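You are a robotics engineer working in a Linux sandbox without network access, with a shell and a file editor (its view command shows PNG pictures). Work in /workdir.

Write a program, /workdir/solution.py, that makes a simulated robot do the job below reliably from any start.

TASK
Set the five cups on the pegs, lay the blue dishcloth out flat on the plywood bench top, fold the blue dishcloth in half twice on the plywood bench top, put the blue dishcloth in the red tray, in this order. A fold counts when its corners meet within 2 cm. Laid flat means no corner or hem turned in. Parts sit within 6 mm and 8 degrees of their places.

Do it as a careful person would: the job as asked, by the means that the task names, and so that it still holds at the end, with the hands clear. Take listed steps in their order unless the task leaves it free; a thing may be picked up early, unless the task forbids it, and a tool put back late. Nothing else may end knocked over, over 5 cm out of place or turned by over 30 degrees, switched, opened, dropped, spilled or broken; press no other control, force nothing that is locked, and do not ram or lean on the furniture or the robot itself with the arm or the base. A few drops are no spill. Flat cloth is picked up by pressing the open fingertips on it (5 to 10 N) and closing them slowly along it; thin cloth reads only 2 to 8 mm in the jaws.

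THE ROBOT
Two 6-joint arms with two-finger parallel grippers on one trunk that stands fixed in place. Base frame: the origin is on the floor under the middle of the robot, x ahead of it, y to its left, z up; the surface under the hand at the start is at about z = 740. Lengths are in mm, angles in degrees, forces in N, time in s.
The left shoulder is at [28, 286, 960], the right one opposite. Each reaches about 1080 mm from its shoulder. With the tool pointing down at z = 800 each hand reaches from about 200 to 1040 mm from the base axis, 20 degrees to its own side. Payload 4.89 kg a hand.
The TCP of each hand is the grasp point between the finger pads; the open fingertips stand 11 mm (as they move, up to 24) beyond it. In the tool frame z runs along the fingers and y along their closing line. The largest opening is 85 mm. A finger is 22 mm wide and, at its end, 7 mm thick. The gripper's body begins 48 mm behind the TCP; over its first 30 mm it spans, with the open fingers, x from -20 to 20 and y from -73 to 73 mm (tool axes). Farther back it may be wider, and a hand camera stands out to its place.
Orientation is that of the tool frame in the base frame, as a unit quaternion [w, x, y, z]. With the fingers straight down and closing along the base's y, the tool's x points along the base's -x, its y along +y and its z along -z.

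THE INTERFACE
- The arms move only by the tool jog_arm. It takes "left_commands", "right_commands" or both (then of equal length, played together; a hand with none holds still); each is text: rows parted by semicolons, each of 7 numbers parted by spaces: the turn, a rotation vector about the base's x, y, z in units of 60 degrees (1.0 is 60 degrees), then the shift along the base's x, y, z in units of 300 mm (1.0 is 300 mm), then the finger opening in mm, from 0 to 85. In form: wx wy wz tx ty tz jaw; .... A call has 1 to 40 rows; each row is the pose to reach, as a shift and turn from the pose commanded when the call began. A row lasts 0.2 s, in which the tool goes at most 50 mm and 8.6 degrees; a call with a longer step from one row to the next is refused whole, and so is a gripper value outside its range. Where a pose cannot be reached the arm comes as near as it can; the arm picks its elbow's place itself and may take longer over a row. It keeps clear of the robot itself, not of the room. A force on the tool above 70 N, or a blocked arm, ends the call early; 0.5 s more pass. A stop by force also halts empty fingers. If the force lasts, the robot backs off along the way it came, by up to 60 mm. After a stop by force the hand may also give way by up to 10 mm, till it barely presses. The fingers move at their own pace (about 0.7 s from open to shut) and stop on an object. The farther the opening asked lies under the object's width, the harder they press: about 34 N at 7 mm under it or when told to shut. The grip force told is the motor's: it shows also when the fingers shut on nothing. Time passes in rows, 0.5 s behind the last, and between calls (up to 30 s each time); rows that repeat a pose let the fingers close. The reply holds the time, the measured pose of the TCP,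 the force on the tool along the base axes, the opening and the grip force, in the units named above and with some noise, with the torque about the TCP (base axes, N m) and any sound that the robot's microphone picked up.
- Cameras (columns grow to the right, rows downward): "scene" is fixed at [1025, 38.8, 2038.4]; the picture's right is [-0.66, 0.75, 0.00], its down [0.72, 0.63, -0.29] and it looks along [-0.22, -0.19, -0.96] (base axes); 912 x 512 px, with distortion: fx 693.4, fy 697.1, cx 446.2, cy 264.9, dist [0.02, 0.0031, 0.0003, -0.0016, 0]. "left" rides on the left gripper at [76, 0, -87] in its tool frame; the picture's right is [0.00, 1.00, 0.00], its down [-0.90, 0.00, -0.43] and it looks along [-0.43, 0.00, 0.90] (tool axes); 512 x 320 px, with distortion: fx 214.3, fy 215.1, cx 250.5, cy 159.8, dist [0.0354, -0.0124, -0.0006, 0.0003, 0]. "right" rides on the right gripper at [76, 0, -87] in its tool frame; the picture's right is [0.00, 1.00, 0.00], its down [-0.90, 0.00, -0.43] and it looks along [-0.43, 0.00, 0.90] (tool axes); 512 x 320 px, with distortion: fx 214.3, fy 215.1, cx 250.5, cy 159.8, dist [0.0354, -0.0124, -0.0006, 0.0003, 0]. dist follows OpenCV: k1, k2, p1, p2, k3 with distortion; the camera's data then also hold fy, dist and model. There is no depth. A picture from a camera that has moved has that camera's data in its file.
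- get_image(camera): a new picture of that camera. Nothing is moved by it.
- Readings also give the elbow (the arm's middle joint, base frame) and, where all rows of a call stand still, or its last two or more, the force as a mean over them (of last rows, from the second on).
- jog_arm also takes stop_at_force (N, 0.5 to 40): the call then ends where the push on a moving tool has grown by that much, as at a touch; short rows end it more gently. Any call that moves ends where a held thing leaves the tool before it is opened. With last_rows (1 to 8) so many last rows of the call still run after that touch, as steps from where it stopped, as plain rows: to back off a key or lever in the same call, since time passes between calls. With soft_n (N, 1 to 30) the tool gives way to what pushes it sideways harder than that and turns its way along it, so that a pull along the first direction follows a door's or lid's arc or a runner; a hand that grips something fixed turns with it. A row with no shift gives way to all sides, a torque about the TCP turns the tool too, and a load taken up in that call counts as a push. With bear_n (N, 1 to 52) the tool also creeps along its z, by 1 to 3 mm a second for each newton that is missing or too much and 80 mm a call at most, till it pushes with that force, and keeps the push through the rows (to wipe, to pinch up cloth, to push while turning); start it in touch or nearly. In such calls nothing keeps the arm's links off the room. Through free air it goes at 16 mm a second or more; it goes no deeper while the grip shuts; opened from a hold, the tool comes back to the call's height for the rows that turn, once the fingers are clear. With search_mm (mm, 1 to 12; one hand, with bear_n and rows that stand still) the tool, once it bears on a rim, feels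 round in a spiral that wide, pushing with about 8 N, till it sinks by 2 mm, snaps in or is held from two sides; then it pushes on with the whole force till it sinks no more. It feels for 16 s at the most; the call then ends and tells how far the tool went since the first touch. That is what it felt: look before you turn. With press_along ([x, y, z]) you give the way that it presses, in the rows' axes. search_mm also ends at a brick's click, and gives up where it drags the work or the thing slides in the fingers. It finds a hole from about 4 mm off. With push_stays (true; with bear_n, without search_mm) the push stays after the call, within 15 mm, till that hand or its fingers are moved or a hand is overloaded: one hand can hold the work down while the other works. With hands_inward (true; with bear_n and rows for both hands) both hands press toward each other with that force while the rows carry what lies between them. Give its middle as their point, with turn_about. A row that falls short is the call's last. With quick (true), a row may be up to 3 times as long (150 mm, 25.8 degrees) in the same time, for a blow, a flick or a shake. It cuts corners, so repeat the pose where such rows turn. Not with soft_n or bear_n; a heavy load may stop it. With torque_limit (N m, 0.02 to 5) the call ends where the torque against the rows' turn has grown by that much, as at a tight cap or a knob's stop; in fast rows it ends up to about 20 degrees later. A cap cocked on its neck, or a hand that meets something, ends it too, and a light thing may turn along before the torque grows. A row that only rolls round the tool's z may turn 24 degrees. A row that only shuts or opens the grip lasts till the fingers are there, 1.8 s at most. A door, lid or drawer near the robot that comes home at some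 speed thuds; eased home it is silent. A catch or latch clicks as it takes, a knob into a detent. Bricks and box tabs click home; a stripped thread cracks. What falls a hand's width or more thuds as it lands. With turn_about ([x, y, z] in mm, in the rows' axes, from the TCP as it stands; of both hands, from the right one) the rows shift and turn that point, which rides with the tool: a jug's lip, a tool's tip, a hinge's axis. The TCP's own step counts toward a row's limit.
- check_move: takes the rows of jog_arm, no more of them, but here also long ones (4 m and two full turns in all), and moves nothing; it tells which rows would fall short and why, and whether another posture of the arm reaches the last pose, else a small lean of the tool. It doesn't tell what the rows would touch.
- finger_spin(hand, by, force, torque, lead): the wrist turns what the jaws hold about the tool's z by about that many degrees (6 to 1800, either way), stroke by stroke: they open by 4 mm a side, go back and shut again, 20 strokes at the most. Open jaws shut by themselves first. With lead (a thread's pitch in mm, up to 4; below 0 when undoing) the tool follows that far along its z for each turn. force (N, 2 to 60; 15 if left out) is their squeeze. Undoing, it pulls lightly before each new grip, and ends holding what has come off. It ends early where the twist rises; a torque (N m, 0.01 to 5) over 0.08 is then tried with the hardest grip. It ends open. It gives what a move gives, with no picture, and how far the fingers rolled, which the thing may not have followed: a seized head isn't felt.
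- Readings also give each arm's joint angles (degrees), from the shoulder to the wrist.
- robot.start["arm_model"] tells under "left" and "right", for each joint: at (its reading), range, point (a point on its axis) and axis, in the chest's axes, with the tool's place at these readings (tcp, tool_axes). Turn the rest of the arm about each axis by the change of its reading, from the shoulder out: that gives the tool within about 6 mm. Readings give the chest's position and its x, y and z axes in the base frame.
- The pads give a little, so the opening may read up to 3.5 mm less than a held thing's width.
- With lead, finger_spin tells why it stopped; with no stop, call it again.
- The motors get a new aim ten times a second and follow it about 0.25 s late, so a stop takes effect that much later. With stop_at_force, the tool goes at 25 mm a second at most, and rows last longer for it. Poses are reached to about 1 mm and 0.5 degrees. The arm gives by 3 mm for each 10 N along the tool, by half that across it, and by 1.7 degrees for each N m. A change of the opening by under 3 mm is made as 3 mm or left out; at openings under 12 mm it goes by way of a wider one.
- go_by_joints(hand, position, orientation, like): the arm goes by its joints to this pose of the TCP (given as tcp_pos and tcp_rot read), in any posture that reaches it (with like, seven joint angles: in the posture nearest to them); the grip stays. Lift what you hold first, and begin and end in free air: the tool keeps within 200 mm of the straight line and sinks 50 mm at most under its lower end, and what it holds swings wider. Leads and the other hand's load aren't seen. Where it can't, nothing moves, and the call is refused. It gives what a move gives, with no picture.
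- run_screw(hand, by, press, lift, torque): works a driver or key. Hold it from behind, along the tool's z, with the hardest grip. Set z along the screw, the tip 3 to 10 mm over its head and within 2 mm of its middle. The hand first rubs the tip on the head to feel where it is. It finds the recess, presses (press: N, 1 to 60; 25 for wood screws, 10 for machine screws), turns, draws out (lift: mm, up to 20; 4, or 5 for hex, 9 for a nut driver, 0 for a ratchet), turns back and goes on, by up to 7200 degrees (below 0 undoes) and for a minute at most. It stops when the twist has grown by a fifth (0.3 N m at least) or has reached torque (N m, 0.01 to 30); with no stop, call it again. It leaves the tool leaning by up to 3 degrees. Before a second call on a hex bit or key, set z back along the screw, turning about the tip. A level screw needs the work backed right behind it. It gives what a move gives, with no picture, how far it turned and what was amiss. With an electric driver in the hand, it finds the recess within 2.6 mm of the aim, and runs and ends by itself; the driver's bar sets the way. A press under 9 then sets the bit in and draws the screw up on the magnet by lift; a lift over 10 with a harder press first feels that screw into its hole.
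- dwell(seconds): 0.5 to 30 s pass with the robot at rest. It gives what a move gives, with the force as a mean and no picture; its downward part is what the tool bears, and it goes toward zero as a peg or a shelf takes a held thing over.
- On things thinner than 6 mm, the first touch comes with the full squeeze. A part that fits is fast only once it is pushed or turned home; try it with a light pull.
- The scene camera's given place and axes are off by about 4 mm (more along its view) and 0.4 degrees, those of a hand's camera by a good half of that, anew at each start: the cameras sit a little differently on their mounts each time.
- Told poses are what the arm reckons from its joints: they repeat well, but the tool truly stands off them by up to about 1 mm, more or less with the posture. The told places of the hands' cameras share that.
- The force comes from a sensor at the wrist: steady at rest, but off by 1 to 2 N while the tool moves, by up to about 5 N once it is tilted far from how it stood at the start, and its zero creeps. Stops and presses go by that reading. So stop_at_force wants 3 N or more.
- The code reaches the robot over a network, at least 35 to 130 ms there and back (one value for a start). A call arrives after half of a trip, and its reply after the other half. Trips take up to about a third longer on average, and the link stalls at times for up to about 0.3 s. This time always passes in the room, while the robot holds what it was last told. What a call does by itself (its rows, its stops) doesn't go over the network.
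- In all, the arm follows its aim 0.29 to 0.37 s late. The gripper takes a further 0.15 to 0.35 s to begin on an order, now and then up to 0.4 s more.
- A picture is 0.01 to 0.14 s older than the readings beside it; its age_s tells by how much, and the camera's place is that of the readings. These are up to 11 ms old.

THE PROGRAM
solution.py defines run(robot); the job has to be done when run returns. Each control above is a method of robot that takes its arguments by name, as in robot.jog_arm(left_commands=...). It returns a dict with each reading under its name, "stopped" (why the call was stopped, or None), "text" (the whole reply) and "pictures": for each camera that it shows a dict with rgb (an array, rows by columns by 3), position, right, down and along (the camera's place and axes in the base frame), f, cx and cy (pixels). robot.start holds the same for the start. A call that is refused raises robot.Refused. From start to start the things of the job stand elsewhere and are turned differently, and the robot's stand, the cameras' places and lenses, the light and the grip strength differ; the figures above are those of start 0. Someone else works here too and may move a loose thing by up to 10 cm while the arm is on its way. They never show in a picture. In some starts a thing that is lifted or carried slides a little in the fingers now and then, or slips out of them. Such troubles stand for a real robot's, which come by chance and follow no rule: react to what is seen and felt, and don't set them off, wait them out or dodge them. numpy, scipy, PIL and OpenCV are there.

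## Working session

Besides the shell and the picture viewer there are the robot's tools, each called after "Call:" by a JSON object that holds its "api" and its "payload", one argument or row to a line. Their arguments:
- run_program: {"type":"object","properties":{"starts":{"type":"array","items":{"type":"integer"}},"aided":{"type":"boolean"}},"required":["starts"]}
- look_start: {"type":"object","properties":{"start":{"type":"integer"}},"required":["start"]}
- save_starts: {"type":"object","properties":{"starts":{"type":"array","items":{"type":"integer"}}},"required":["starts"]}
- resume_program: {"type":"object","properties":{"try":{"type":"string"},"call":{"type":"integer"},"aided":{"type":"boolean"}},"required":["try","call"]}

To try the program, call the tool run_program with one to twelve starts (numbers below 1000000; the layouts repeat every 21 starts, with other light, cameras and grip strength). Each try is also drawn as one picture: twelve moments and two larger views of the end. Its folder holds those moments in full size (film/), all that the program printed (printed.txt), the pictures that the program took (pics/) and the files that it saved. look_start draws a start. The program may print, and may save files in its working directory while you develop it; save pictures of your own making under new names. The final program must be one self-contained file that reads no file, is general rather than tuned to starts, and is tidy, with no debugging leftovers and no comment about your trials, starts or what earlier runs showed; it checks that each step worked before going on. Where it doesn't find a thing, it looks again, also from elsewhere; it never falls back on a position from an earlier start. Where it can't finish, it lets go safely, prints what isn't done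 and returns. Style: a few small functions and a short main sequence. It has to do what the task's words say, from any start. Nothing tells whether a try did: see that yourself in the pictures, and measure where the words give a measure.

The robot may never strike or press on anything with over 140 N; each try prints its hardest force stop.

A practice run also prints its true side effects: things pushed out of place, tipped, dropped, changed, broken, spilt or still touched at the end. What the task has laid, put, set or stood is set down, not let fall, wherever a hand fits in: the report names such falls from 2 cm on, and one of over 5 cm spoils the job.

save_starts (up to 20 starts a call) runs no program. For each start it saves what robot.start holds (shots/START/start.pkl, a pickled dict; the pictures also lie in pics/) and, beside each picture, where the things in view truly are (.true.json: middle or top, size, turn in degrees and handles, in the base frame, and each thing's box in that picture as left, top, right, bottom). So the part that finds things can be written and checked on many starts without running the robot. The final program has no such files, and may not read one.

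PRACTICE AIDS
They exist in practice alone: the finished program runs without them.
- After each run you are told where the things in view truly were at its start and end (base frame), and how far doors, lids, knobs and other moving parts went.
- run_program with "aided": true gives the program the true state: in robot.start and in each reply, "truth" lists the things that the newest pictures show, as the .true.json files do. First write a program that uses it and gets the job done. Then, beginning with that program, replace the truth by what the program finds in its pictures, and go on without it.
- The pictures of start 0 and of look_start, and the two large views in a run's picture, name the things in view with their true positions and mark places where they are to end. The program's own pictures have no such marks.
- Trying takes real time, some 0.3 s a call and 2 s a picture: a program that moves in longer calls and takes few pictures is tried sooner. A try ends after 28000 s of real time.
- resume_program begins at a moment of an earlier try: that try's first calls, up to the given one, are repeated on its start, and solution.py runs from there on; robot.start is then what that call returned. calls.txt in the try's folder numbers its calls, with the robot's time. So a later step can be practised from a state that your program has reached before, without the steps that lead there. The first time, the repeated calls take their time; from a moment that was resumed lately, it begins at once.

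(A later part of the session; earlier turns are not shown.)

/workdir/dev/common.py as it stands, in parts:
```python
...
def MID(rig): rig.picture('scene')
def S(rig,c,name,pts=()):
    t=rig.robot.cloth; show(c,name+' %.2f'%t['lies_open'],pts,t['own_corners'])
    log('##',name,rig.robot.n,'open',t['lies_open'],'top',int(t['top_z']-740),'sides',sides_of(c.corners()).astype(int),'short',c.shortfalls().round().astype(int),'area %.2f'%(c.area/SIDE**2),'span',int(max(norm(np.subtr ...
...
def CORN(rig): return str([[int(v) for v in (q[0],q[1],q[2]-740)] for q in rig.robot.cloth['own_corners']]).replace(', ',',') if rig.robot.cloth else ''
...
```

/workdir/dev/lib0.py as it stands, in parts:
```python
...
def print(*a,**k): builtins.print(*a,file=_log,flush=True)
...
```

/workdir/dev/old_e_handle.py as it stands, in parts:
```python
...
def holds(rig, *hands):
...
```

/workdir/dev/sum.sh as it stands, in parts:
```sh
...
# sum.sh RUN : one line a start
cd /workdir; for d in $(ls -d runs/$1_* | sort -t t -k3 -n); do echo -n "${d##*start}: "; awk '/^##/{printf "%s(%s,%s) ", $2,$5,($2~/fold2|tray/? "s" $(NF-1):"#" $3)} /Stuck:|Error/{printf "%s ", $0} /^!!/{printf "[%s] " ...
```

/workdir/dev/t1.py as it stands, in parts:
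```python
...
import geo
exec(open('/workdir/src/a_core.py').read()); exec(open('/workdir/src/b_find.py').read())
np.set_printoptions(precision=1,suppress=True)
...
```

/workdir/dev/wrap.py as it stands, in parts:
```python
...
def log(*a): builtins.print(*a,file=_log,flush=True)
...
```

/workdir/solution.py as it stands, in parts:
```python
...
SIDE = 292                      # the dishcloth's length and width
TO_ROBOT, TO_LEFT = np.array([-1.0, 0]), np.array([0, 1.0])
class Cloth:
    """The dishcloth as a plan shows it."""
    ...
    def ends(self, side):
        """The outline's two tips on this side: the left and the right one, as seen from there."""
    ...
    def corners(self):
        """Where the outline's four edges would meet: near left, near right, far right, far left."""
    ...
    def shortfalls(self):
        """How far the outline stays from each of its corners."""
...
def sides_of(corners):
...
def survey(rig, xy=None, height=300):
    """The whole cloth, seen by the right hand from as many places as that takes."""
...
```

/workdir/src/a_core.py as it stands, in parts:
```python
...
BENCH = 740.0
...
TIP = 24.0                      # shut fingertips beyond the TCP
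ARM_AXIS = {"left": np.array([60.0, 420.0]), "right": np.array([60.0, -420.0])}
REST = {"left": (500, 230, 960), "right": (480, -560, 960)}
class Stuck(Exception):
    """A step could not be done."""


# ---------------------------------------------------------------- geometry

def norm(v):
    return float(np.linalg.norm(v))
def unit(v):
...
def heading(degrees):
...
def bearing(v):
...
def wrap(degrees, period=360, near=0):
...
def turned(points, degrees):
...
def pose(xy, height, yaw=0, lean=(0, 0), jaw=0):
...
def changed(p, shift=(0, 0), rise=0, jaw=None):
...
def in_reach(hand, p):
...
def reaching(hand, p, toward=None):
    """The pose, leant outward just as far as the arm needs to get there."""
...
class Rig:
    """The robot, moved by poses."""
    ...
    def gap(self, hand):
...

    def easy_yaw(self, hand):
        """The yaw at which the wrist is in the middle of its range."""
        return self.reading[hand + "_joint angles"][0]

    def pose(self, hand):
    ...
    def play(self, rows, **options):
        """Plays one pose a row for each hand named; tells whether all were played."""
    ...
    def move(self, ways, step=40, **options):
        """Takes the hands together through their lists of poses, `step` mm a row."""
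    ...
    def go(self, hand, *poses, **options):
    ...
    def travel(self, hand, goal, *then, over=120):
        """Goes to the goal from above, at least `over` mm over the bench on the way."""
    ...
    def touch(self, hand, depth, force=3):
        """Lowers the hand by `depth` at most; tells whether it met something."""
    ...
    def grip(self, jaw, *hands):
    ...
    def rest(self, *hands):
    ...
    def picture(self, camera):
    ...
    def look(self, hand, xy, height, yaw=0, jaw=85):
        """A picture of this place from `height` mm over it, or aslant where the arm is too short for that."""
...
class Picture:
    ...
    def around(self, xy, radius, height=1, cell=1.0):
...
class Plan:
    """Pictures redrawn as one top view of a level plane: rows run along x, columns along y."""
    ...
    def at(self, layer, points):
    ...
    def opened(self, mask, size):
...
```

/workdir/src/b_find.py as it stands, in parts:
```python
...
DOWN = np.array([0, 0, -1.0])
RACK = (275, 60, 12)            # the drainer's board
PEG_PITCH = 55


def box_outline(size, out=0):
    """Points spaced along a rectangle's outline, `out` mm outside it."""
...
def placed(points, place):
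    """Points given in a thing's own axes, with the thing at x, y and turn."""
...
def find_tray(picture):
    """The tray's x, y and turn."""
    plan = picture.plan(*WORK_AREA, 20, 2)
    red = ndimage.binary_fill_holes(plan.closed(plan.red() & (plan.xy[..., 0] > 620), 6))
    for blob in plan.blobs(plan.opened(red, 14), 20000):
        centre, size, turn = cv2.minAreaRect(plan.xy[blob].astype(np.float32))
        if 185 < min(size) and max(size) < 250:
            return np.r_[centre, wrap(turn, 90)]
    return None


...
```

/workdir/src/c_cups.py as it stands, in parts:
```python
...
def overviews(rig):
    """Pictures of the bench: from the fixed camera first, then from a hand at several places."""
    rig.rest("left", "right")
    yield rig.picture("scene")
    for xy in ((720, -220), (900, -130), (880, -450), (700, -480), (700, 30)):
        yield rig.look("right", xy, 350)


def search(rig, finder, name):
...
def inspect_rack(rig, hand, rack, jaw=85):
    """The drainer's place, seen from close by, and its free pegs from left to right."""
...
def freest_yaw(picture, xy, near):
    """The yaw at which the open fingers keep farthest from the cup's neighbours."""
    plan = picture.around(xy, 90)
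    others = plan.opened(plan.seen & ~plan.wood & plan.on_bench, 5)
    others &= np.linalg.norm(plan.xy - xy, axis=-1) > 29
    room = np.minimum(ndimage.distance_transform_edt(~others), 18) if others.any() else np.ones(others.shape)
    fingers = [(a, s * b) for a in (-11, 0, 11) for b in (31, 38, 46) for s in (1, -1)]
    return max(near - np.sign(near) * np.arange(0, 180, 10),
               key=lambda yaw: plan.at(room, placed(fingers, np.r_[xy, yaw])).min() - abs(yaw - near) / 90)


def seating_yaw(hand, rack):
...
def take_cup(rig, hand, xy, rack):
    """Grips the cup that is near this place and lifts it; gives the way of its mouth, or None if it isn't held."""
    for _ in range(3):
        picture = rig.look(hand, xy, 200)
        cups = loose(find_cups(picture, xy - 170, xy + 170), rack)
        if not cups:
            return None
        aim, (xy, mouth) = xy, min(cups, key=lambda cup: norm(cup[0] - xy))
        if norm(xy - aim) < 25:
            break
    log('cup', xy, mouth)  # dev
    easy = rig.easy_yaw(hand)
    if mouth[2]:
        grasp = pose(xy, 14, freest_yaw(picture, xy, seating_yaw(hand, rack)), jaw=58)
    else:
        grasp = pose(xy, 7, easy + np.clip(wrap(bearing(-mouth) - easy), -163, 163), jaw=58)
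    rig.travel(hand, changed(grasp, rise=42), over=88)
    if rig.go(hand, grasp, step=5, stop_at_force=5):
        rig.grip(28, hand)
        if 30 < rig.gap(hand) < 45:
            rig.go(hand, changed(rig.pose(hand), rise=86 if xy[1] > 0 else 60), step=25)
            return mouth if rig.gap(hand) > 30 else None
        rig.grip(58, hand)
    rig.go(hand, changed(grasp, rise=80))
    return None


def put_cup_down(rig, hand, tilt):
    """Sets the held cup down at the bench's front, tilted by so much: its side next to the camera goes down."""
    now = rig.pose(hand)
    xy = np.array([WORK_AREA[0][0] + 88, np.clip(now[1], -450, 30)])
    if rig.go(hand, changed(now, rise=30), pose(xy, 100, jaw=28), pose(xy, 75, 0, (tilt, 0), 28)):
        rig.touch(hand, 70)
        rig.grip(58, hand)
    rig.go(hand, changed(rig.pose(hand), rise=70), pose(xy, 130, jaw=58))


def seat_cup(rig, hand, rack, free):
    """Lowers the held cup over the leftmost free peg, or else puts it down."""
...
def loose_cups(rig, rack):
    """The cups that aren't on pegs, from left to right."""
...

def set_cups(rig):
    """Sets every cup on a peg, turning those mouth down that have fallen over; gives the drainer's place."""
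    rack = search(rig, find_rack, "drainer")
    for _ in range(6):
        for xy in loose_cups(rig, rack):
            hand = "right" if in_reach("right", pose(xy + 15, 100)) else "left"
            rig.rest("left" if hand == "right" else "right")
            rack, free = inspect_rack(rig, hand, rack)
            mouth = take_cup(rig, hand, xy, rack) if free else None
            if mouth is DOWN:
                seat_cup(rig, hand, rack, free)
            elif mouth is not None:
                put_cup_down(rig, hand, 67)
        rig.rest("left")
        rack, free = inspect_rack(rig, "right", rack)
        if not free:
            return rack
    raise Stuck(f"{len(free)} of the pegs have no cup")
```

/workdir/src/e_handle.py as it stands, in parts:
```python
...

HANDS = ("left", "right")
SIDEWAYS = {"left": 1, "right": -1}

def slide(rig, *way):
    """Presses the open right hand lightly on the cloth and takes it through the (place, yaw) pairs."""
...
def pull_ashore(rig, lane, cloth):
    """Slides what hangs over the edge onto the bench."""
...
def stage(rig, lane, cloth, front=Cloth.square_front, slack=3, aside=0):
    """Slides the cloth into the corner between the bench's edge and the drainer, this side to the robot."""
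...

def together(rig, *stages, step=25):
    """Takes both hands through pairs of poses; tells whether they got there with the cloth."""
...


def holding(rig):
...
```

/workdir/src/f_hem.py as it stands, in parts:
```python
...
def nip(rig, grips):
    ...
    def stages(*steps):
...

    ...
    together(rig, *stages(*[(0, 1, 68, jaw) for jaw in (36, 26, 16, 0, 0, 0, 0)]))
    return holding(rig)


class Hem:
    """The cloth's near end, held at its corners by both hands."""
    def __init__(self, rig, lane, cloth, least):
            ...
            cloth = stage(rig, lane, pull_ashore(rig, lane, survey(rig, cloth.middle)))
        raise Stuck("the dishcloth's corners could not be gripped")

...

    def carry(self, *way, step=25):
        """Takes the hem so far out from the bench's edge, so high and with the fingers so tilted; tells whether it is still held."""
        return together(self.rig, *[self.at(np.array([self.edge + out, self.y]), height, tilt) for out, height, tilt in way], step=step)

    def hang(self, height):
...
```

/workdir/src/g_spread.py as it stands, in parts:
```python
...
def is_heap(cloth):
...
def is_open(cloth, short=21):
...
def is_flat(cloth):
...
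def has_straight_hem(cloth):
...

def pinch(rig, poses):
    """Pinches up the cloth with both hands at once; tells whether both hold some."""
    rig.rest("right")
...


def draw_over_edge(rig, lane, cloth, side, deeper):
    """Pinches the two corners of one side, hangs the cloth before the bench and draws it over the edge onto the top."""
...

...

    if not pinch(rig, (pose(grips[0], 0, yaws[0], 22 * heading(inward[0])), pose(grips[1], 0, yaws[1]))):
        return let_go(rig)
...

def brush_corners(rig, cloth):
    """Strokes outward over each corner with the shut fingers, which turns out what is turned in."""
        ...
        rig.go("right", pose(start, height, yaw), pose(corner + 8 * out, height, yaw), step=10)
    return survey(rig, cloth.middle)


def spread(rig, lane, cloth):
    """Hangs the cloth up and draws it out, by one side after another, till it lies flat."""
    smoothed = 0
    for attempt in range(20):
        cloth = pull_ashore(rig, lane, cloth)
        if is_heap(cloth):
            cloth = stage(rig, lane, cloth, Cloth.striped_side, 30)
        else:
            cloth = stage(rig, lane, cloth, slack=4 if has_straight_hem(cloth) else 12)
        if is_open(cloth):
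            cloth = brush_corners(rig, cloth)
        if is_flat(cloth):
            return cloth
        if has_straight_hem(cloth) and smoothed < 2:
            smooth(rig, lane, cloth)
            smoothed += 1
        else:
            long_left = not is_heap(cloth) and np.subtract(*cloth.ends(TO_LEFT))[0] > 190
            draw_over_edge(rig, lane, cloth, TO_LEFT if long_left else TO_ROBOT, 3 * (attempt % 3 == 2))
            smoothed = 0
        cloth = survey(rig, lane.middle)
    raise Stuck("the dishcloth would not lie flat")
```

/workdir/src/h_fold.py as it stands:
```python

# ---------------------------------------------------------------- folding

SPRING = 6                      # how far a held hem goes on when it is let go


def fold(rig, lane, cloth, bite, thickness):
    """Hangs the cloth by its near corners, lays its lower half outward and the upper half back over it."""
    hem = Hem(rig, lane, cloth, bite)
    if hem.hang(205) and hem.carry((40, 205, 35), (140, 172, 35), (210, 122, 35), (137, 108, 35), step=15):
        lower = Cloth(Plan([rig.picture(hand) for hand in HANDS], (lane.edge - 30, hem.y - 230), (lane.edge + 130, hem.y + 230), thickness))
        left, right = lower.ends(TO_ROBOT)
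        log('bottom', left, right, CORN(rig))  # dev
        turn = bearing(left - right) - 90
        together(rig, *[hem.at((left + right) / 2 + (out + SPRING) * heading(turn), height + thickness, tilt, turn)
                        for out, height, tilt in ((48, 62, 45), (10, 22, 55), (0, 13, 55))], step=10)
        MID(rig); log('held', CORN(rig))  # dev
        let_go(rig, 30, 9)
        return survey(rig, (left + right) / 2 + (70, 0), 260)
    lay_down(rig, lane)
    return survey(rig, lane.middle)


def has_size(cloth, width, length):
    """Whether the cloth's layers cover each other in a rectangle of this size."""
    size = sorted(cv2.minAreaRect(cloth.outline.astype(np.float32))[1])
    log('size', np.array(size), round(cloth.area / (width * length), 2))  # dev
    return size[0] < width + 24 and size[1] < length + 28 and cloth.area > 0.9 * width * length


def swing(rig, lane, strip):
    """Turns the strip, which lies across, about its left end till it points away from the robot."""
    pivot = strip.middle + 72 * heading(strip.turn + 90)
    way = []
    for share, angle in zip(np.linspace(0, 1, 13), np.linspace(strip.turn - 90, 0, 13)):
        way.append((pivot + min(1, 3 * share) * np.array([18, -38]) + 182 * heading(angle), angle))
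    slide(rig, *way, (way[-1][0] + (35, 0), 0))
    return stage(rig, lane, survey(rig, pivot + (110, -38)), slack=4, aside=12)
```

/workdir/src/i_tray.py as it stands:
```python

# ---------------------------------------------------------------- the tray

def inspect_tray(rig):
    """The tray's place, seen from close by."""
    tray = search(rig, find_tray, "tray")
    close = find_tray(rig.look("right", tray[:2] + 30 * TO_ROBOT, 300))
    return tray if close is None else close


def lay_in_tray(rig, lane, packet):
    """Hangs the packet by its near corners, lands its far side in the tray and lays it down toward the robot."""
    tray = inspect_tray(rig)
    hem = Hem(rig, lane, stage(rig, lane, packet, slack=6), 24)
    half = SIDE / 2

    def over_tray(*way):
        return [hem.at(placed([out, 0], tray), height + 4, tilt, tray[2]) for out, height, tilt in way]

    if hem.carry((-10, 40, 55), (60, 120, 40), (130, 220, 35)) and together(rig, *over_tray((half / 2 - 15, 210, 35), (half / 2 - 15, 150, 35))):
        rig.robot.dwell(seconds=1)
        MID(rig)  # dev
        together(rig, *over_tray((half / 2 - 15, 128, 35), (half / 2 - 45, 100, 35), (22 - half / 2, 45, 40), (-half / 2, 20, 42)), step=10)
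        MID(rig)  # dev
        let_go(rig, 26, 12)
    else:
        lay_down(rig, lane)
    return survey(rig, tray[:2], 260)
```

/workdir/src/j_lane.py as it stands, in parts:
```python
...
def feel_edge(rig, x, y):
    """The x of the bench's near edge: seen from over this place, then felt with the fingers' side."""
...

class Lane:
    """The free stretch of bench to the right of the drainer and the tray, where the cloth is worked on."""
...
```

```bash
cd /workdir; grep -h "force on the tool" runs/047_start9/log.txt | awk '{print $7,$6}' | sed 's/]//' | sort | awk '{split($1,a,"="); k=int(a[2]/5+0.5)*5; if(!(k in m)||$2<m[k])m[k]=$2} END{for(k in m)printf "gap%s z%s; ",k,m[k]; print ""}'
python3 - <<'E'
import re
def sub(p,a,b):
    s=open(p).read(); assert a in s,(p,a); open(p,'w').write(s.replace(a,b))
sub('src/a_core.py','''    """A step could not be done."""
''','''    """A step could not be done."""


class Slipped(Exception):
    """A hand has missed the cloth or lost it."""
''')
sub('src/a_core.py','''ARM_AXIS = {''','''HANDS = ("left", "right")
ARM_AXIS = {''')
sub('src/a_core.py','''    def easy_yaw''','''    def holds(self, hand):
        return self.gap(hand) > 1.2 * self.jaw[hand] + 1 if self.jaw[hand] < 10 else self.gap(hand) > self.jaw[hand] + 2

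    def easy_yaw'''.replace("self.gap(hand) > 1.2 * self.jaw[hand] + 1 if self.jaw[hand] < 10 else self.gap(hand) > self.jaw[hand] + 2","self.gap(hand) > self.jaw[hand] * 1.04 + 1"))

# ---- cups
sub('src/c_cups.py','''    return max(near - np.sign(near) * np.arange(0, 180, 10),
               key=lambda yaw: plan.at(room, placed(fingers, np.r_[xy, yaw])).min() - abs(yaw - near) / 90)
''','''    knuckles = [(a, b) for a in (-15, 0, 15) for b in (-66, -56, 56, 66)]

    def merit(yaw):
        low, high = (plan.at(room, placed(part, np.r_[xy, yaw])).min() for part in (fingers, knuckles))
        return low + 0.3 * high - abs(yaw - near) / 90

    return max(near - np.sign(near) * np.arange(0, 180, 10), key=merit)
''')
sub('src/c_cups.py','''    if 30 < rig.gap(hand) < 45:
        put_cup_down(rig, hand, 0)''','''    if rig.holds(hand):
        put_down(rig, hand)''')
sub('src/c_cups.py','return mouth if rig.gap(hand) > 30 else None','return mouth if rig.holds(hand) else None')
sub('src/c_cups.py','def put_cup_down(rig, hand, tilt):\n    """Sets the held cup down','def put_down(rig, hand, tilt=0):\n    """Sets the held thing down')
s=open('src/c_cups.py').read(); s=s[:s.index('def set_cups')]+'''def set_cups(rig, rack):
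    """Sets every cup on a peg, turning those mouth down that have fallen over; gives the drainer's place."""
    rig.rest("left")
    rack, free = inspect_rack(rig, "right", rack)
    for _ in range(6):
        if not free:
            return rack
        for xy in loose_cups(rig, rack):
            hand = "right" if in_reach("right", pose(xy + 15, 100)) else "left"
            rig.rest("left" if hand == "right" else "right")
            rack, free = inspect_rack(rig, hand, rack)
            mouth = take_cup(rig, hand, xy, rack) if free else None
            if mouth is DOWN:
                seat_cup(rig, hand, rack, free)
            elif mouth is not None:
                put_down(rig, hand, 67)
        rig.rest("left")
        rack, free = inspect_rack(rig, "right", rack)
    if free:
        raise Stuck(f"{len(free)} of the pegs have no cup")
    return rack
'''
s=s.replace('''    rig.rest("left")
    rack, free = inspect_rack(rig, "right", rack)
    for _ in range(6):
        if not free:
            return rack
        for xy in loose_cups(rig, rack):''','''    for tries_left in range(6, -1, -1):
        rig.rest("left")
        rack, free = inspect_rack(rig, "right", rack)
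        if not free:
            return rack
        for xy in loose_cups(rig, rack) if tries_left else ():''').replace('''        rig.rest("left")
        rack, free = inspect_rack(rig, "right", rack)
    if free:
        raise Stuck(f"{len(free)} of the pegs have no cup")
    return rack
''','''    raise Stuck(f"{len(free)} of the pegs have no cup")
''').replace('rig.rest("left", "right")','rig.rest(*HANDS)')
open('src/c_cups.py','w').write(s)

# ---- handling
s=open('src/e_handle.py').read().replace('HANDS = ("left", "right")\n','')
s=s[:s.index('def together')]+'''def both(rig, *stages, step=25):
    """Takes both hands through pairs of poses; tells whether they got there."""
    return rig.move(dict(zip(HANDS, zip(*stages))), step=step)


def carry(rig, *stages, step=25):
    """Takes the cloth along through pairs of poses."""
    if not (both(rig, *stages, step=step) and all(map(rig.holds, HANDS))):
        raise Slipped


def let_go(rig, back=0, rise=0):
    """Opens both hands a little, draws them so far back and lifts them."""
    held = [changed(rig.pose(hand), jaw=22) for hand in HANDS]
    both(rig, *[[changed(p, rise=rise) for p in held]] * 4)
    both(rig, [changed(p, -back * unit(p[4:6]), rise + 5) for p in held],
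         [changed(p, -1.3 * back * unit(p[4:6]), 70) for p in held], step=12)
    rig.rest("left")


def left_reach(y, height):
    """How far out the left hand gets at this y."""
    return next((x for x in range(900, 600, -5)
                 if in_reach("left", pose((x, y), height, 0, 50 * unit(np.array([x, y]) - ARM_AXIS["left"])))), 600)


def lay_down(rig, lane):
    """Draws whatever the hands still hold onto the lane and lets go of it."""
    now = [rig.pose(hand) for hand in HANDS]
    y = min(now[0][1], lane.left)
    by = np.array([min(left_reach(y, 55), lane.edge + SIDE + 10), y]) - now[0][:2]
    if by[1] < -30 and any(map(rig.holds, HANDS)):
        both(rig, *[[changed(p, share * by, BENCH + 260 - p[2]) for p in now] for share in (0, 1)])
    for _ in range(2):
        if not any(map(rig.holds, HANDS)) or both(rig, [changed(p, by, BENCH + 55 - p[2]) for p in now], step=15):
            break
    let_go(rig)


def attempt(action, rig, lane, *details):
    """Does something to the cloth, laying it down if it slips; gives the cloth as it then lies."""
    try:
        place = action(rig, lane, *details)
    except Slipped:
        log('SLIPPED', action.__name__, rig.robot.n, rig.gap('left'), rig.gap('right'))  # dev
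        place = lay_down(rig, lane)
    return survey(rig, lane.middle if place is None else place)
'''
open('src/e_handle.py','w').write(s)

# ---- hem
s=open('src/f_hem.py').read()
s=s.replace("together(rig, *stages","both(rig, *stages").replace("    return holding(rig)","    return all(map(rig.holds, HANDS))")
s=s.replace('''raise Stuck("the dishcloth's corners could not be gripped")''','raise Slipped')
s=s[:s.index("    def carry(")]+'''    def carry(self, *way, step=25):
        """Takes the hem so far out from the bench's edge, so high and with the fingers so tilted."""
        carry(self.rig, *[self.at(np.array([self.edge + out, self.y]), height, tilt) for out, height, tilt in way], step=step)
'''
open('src/f_hem.py','w').write(s)

# ---- spreading
s=open('src/g_spread.py').read()
a=s.index('def pinch(rig'); b=s.index('def draw_over_edge')
s=s[:a]+'''def pinch(rig, **poses):
    """Pinches up the cloth with the hands named, all at once; tells whether each holds some."""
    rig.rest("right")
    for hand, p in poses.items():
        p = reaching(hand, changed(p, jaw=40))
        rig.travel(hand, changed(p, rise=80), changed(p, rise=20))
        rig.touch(hand, 34)
    down = {hand: rig.pose(hand) for hand in poses}
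    middle = np.mean([p[:2] for p in down.values()], axis=0)
    rig.play({hand: [changed(p, slack * unit(middle - p[:2]), jaw=jaw)
                     for slack, jaw in ((0, 40), (3, 40), (6, 40), (6, 20), (6, 0), (6, 0))] for hand, p in down.items()},
             bear_n=7, press_along=DOWN.tolist())
    rig.move({hand: [changed(rig.pose(hand), rise=12)] for hand in poses}, step=6)
    return all(map(rig.holds, poses))


def fetch(rig, lane, cloth):
    """Lifts the cloth from where it has got to and draws it out along the lane."""
    S(rig, cloth, 'fetch')  # dev
    depth = ndimage.distance_transform_edt(cloth.mask)[cloth.mask] * cloth.plan.cell
    spots = cloth.points[depth > min(28, 0.8 * depth.max())]
    clear = spots[abs(spots[:, 0] - lane.rack[0]) > 55]
    spot = min(clear if len(clear) else spots, key=lambda xy: xy[0] + xy[1])
    rig.rest("left")
    if pinch(rig, right=pose(spot, 15, 45)):
        near, far = lane.middle + (-70, 0), lane.middle + (170, 0)
        rig.go("right", pose(spot, 400, 45), pose(near, 400, 45), pose(near, 270, 45), pose(far, 30, 45), step=25)
    rig.grip(40, "right")
    rig.go("right", changed(rig.pose("right"), rise=70))


'''+s[b:]
a=s.index('    if not pinch(rig, (pose'); b=s.index('def brush_corners')
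s=s[:a]+'''    if not pinch(rig, left=pose(grips[0], 0, yaws[0], 22 * heading(inward[0])), right=pose(grips[1], 0, yaws[1])):
        return let_go(rig)
    carry(rig, at(grips[0][0] - lane.edge, 110, 0), at(45, 290, 0.5), at(45, 300))
    rig.go("right", changed(rig.pose("right"), (0, span - 300)), step=2.5, stop_at_force=3)
    span = rig.pose("left")[1] - rig.pose("right")[1] - 8
    carry(rig, at(45, 300))
    carry(rig, at(-60, 290), at(-60, 60), *[at(-60, 56)] * 4)
    carry(rig, at(60, 56), step=15)
    lay_down(rig, lane)


def smooth(rig, lane, cloth):
    """Hangs the cloth by its near hem and lays it down toward the robot, which leaves no pleats as a pinch does."""
    S(rig, cloth, 'face')  # dev
    hem = Hem(rig, lane, cloth, 19)
    hem.carry((-10, 40, 55), (60, 110, 40), (130, 230, 35), *[(205, 305, 40)] * 7)
    hem.carry((205, 284, 40), (150, 258, 40), (40, 150, 40), (-50, 50, 50), (-85, 5, 55), step=15)
    let_go(rig, 30)


'''+s[b:]
s=s.replace("def brush_corners(rig, cloth):","def brush_corners(rig, lane, cloth):").replace("    return survey(rig, cloth.middle)\n","")
s=s[:s.index('def spread(')]+'''def spread(rig, lane, cloth):
    """Hangs the cloth up and draws it out, by one side after another, till it lies flat."""
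    smoothed = 0
    for count in range(24):
        if (cloth.points[:, 1] > lane.left + 40).mean() > 0.25:
            cloth = attempt(fetch, rig, lane, cloth)
            continue
        cloth = pull_ashore(rig, lane, cloth)
        if is_heap(cloth):
            cloth = stage(rig, lane, cloth, Cloth.striped_side, 30)
        else:
            cloth = stage(rig, lane, cloth, slack=4 if has_straight_hem(cloth) else 12)
        if is_open(cloth):
            cloth = attempt(brush_corners, rig, lane, cloth)
        if is_flat(cloth):
            return cloth
        smoothed = smoothed + 1 if has_straight_hem(cloth) and smoothed < 2 else 0
        if smoothed:
            cloth = attempt(smooth, rig, lane, cloth)
        else:
            side = TO_LEFT if not is_heap(cloth) and np.subtract(*cloth.ends(TO_LEFT))[0] > 190 else TO_ROBOT
            cloth = attempt(draw_over_edge, rig, lane, cloth, side, 3 * (count % 3 == 2))
    raise Stuck("the dishcloth would not lie flat")
'''
open('src/g_spread.py','w').write(s)

open('src/h_fold.py','w').write('''

# ---------------------------------------------------------------- folding

def fold(rig, lane, cloth, overhang, thickness):
    """Hangs the cloth by its near corners, draws its lower half over the edge and lays the upper half back on it."""
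    hem = Hem(rig, lane, cloth, overhang)
    hem.carry((-10, 40, 55), (60, 110, 40), (100, 230, 35), (50, 310, 35), (-55, 310, 35), *[(-55, 205, 35)] * 4)
    hem.carry((40, 205, 35), (140, 172, 35), (210, 122, 35), (137, 108, 35), step=15)
    lower = Cloth(Plan([rig.picture(hand) for hand in HANDS],
                       (lane.edge - 30, hem.y - 230), (lane.edge + 130, hem.y + 230), thickness))
    if not lower.found:
        raise Slipped
    left, right = lower.ends(TO_ROBOT)
    log('bottom', left, right, CORN(rig))  # dev
    middle, turn = (left + right) / 2, np.clip(bearing(left - right) - 90, -15, 15)
    both(rig, *[hem.at(middle + out * heading(turn), height + thickness, tilt, turn)
                for out, height, tilt in ((48, 62, 45), (10, 22, 55), (0, 13, 55))], step=10)
    MID(rig); log('held', CORN(rig))  # dev
    let_go(rig, 30, 9)
    return middle + (70, 0)


def swing(rig, lane, strip):
    """Turns the strip, which lies across, about its left end till it points away from the robot."""
    pivot = strip.middle + 72 * heading(strip.turn + 90)
    way = [(pivot + min(1, 3 * share) * np.array([18, -38]) + 182 * heading(angle), angle)
           for share, angle in zip(np.linspace(0, 1, 13), np.linspace(strip.turn - 90, 0, 13))]
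    slide(rig, *way, (way[-1][0] + (35, 0), 0))
    return pivot + (110, -38)


def lies_across(strip):
    near, right = sides_of(strip.corners())[:2]
    return near > right


def is_folded(cloth, length):
    """Whether the cloth's layers cover each other in a rectangle of this length and half the cloth's width."""
    sides = np.sort(sides_of(cloth.corners())) - (SIDE / 2, SIDE / 2, length, length)
    return -14 < sides.min() and sides.max() < 17 and cloth.shortfalls().max() < 14 and cloth.area > 0.93 * length * SIDE / 2


def fold_once(rig, lane, cloth):
    return attempt(fold, rig, lane, cloth, 19, 2)


def fold_again(rig, lane, strip):
    for _ in range(3):
        if lies_across(strip):
            strip = attempt(swing, rig, lane, strip)
    strip = stage(rig, lane, pull_ashore(rig, lane, strip), slack=4, aside=12)
    S(rig, strip, 'swung')  # dev
    return attempt(fold, rig, lane, strip, 21, 7) if is_folded(strip, SIDE) and not lies_across(strip) else strip
''')

open('src/i_tray.py','w').write('''

# ---------------------------------------------------------------- the tray

def inspect_tray(rig):
    """The tray's place, seen from close by."""
    tray = search(rig, find_tray, "tray")
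    close = find_tray(rig.look("right", tray[:2] + 30 * TO_ROBOT, 300))
    return tray if close is None else close


def lay_in_tray(rig, lane, packet):
    """Hangs the packet by its near corners, lands its far side in the tray and lays it down toward the robot."""
    tray = inspect_tray(rig)
    hem = Hem(rig, lane, stage(rig, lane, survey(rig, packet.middle), slack=6), 24)

    def over_tray(*way):
        return [hem.at(placed([out, 0], tray), height, tilt, tray[2]) for out, height, tilt in way]

    hem.carry((-10, 40, 55), (60, 120, 40), (130, 220, 35))
    carry(rig, *over_tray((62, 214, 35), *[(62, 154, 35)] * 6))
    both(rig, *over_tray((62, 132, 35), (32, 104, 35), (-47, 49, 40), (-69, 24, 42)), step=10)
    let_go(rig, 26, 12)
    return tray[:2]


def stow(rig, lane, packet):
    return attempt(lay_in_tray, rig, lane, packet)


def is_in_tray(rig, cloth):
    tray = inspect_tray(rig)
    return abs(turned(cloth.corners() - tray[:2], -tray[2])).max() < TRAY / 2 - 3
''')
sub('src/b_find.py','PEG_PITCH = 55\n','PEG_PITCH = 55\nTRAY = 214\n')
sub('src/b_find.py','185 < min(size) and max(size) < 250','TRAY - 29 < min(size) and max(size) < TRAY + 36')

s=open('src/j_lane.py').read()
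s=s[:s.index('class Lane')]+'''def free_run(rig, rack, way):
    """How far the bench is clear beyond the drainer's end on this side."""
    end = max(placed([(-RACK[0] / 2, 0), (RACK[0] / 2, 0)], rack), key=lambda xy: xy @ way)
    plan = rig.look("right", end + 60 * way, 240).around(end, 260, 0)
    ahead, aside = np.moveaxis(turned(plan.xy - end, -bearing(way)), -1, 0)
    things = plan.opened(plan.seen & ~plan.wood, 9) & (abs(aside) < RACK[1] / 2 + 8) & (ahead > 14)
    return ahead[things].min(initial=260) - 12


def slide_rack(rig, rack, goal):
    """Grips the drainer across its board and slides it toward the goal, as far as the bench is clear; gives its place."""
    for _ in range(3):
        way = unit(goal - rack[:2])
        run = norm(goal - rack[:2])
        if run < 6 or (run := min(run, free_run(rig, rack, way))) < 6:
            break
        log('rack', rack, way * run)  # dev
        yaw = seating_yaw("right", rack)
        rig.travel("right", pose(rack[:2], 60, yaw, jaw=78), pose(rack[:2], 12, yaw, jaw=78))
        if rig.touch("right", 32) and rig.pose("right")[2] < BENCH:
            rig.go("right", changed(rig.pose("right"), rise=7))
            rig.grip(RACK[1] - 9, "right")
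            rig.go("right", changed(rig.pose("right"), run * way, 1), step=5, stop_at_force=15)
            rig.grip(78, "right")
        rig.go("right", changed(rig.pose("right"), rise=85))
        rack, _ = inspect_rack(rig, "right", np.r_[rig.pose("right")[:2], rack[2]])
    return rack


class Lane:
    """The free stretch of bench to the right of the drainer and the tray, where the cloth is worked on."""

    LEFT_HAND_LIMIT = -320      # the left hand is too short for a lane that begins farther right

    def __init__(self, rig, rack):
        def right_end(place):
            return placed(box_outline(RACK), place)[:, 1].min()

        tray_end = search(rig, find_tray, "tray")[1] - TRAY / 2 - 5
        if right_end(rack) < self.LEFT_HAND_LIMIT:
            rack = slide_rack(rig, rack, rack[:2] + (0, self.LEFT_HAND_LIMIT + 40 - right_end(rack)))
        self.rack, self.left = rack, min(right_end(rack), tray_end) - 24
        self.edge = feel_edge(rig, rack[0] - 80, self.left - 110)
        self.middle = np.array([self.edge + 130, self.left - SIDE / 2])
'''
open('src/j_lane.py','w').write(s)

open('src/z_main.py','w').write('''

# ---------------------------------------------------------------- the job

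STEPS = ("setting the cups on the pegs", "laying the dishcloth out flat", "the first fold", "the second fold",
         "putting the dishcloth in the tray")


def steps_done(rig, lane, cloth, tried):
    """How many of the steps tried so far stand, by the cloth's look."""
    in_lane = cloth.middle[1] < lane.left
    S(rig, cloth, ('', '', 'flat', 'fold1', 'fold2', 'tray')[tried])  # dev
    if tried >= 4 and is_folded(cloth, SIDE / 2):
        return 4 if in_lane else 5 if is_in_tray(rig, cloth) else 1
    if tried >= 3 and is_folded(cloth, SIDE) and in_lane:
        return 3
    return 2 if tried == 2 else 1


def cloth_steps(rig, lane):
    """Takes the cloth through its steps, going back where one has come undone; yields how many steps stand."""
    cloth, done = survey(rig), 1
    for _ in range(24):
        cloth = (spread, fold_once, fold_again, stow)[done - 1](rig, lane, cloth)
        done = steps_done(rig, lane, cloth, done + 1)
        yield done
        if done == len(STEPS):
            return


def tidy_up(rig, home):
    """Lets go of whatever is held, brings the drainer home if it was moved and takes the hands away."""
    for hand in filter(rig.holds, HANDS):
        put_down(rig, hand)
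    rig.rest(*HANDS)
    if home is not None:
        rack = set_cups(rig, search(rig, find_rack, "drainer"))
        if norm(slide_rack(rig, rack, home[:2])[:2] - home[:2]) > 25:
            print("Not done: putting the drainer back.")
        rig.rest(*HANDS)


def run(robot):
    rig, home, done = Rig(robot), None, 0
    try:
        home = set_cups(rig, search(rig, find_rack, "drainer"))
        done = 1
        for done in cloth_steps(rig, Lane(rig, home)):
            pass
    except (Stuck, robot.Refused) as trouble:
        print(f"Stopped: {trouble}.")
    try:
        tidy_up(rig, home)
    except (Stuck, robot.Refused) as trouble:
        print(f"Could not tidy up: {trouble}.")
    print("Not done: " + ", ".join(STEPS[done:]) + "." if done < len(STEPS) else "Done.")
''')
E
cat > dev/mk.sh <<'E'
#!/bin/bash
# mk.sh final | mk.sh common.py [dev files]   (dev builds wrap z_main's run unless a dev file defines its own)
cd /workdir
if [ "$1" = final ]; then cat src/[a-z]_*.py | grep -v '# dev$' > solution.py
else cat src/[a-z]_*.py dev/wrap.py "${@/#/dev/}" > solution.py; fi
python3 -c "import ast;ast.parse(open('solution.py').read())"; python3 -m pyflakes solution.py 2>/dev/null | grep -v "redefinition\|multiple imports" | head
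E
echo "run=dev(run)" > dev/m5.py; sed -i "s/def S(rig,c,name,pts=()):/def S(rig,c,name,pts=()):\n    if not rig.robot.cloth: show(c,name,pts); log('##',name,rig.robot.n,'sides',sides_of(c.corners()).astype(int)); return/" dev/common.py
sed -i 's/\/Stuck:|Error\//\/Stuck:|Error|^SLIPPED|^rack\//' dev/sum.sh
dev/mk.sh common.py m5.py; grep -n "overhang" src/*.py | cut -c1-120
```

```text
gap0 z754.2; gap5 z1063.5; gap35 z772.8; gap40 z763.8; gap70 z757.4; 
src/f_hem.py:15:def overhang(rig, lane, cloth, length):
src/f_hem.py:26:    """Takes the overhanging corners by their faces; tells whether both are held."""
src/f_hem.py:45:            corners = overhang(rig, lane, cloth, length)
src/h_fold.py:5:def fold(rig, lane, cloth, overhang, thickness):
src/h_fold.py:7:    hem = Hem(rig, lane, cloth, overhang)
```

```bash
cd /workdir && ls && wc -l src/*.py solution.py && cat dev/mk.sh && cat dev/sum.sh && cat dev/m5.py
```

```text
dev
pics
runs
shots
solution.py
src
start0
   288 src/a_core.py
   110 src/b_find.py
   142 src/c_cups.py
    99 src/d_see.py
   107 src/e_handle.py
    67 src/f_hem.py
   128 src/g_spread.py
    54 src/h_fold.py
    33 src/i_tray.py
    65 src/j_lane.py
    56 src/z_main.py
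  1202 solution.py
  2351 total
#!/bin/bash
# mk.sh final | mk.sh common.py [dev files]   (dev builds wrap z_main's run unless a dev file defines its own)
cd /workdir
if [ "$1" = final ]; then cat src/[a-z]_*.py | grep -v '# dev$' > solution.py
else cat src/[a-z]_*.py dev/wrap.py "${@/#/dev/}" > solution.py; fi
python3 -c "import ast;ast.parse(open('solution.py').read())"; python3 -m pyflakes solution.py 2>/dev/null | grep -v "redefinition\|multiple imports" | head
#!/bin/bash
# sum.sh RUN : one line a start
cd /workdir; for d in $(ls -d runs/$1_* | sort -t t -k3 -n); do echo -n "${d##*start}: "; awk '/^##/{printf "%s(%s,%s) ", $2,$5,($2~/fold2|tray/? "s" $(NF-1):"#" $3)} /Stuck:|Error|^SLIPPED|^rack/{printf "%s ", $0} /^!!/{printf "[%s] ", substr($0,4,70)} /^real/{printf "t=%d", $4}' $d/log.txt; echo; done
run=dev(run)
```

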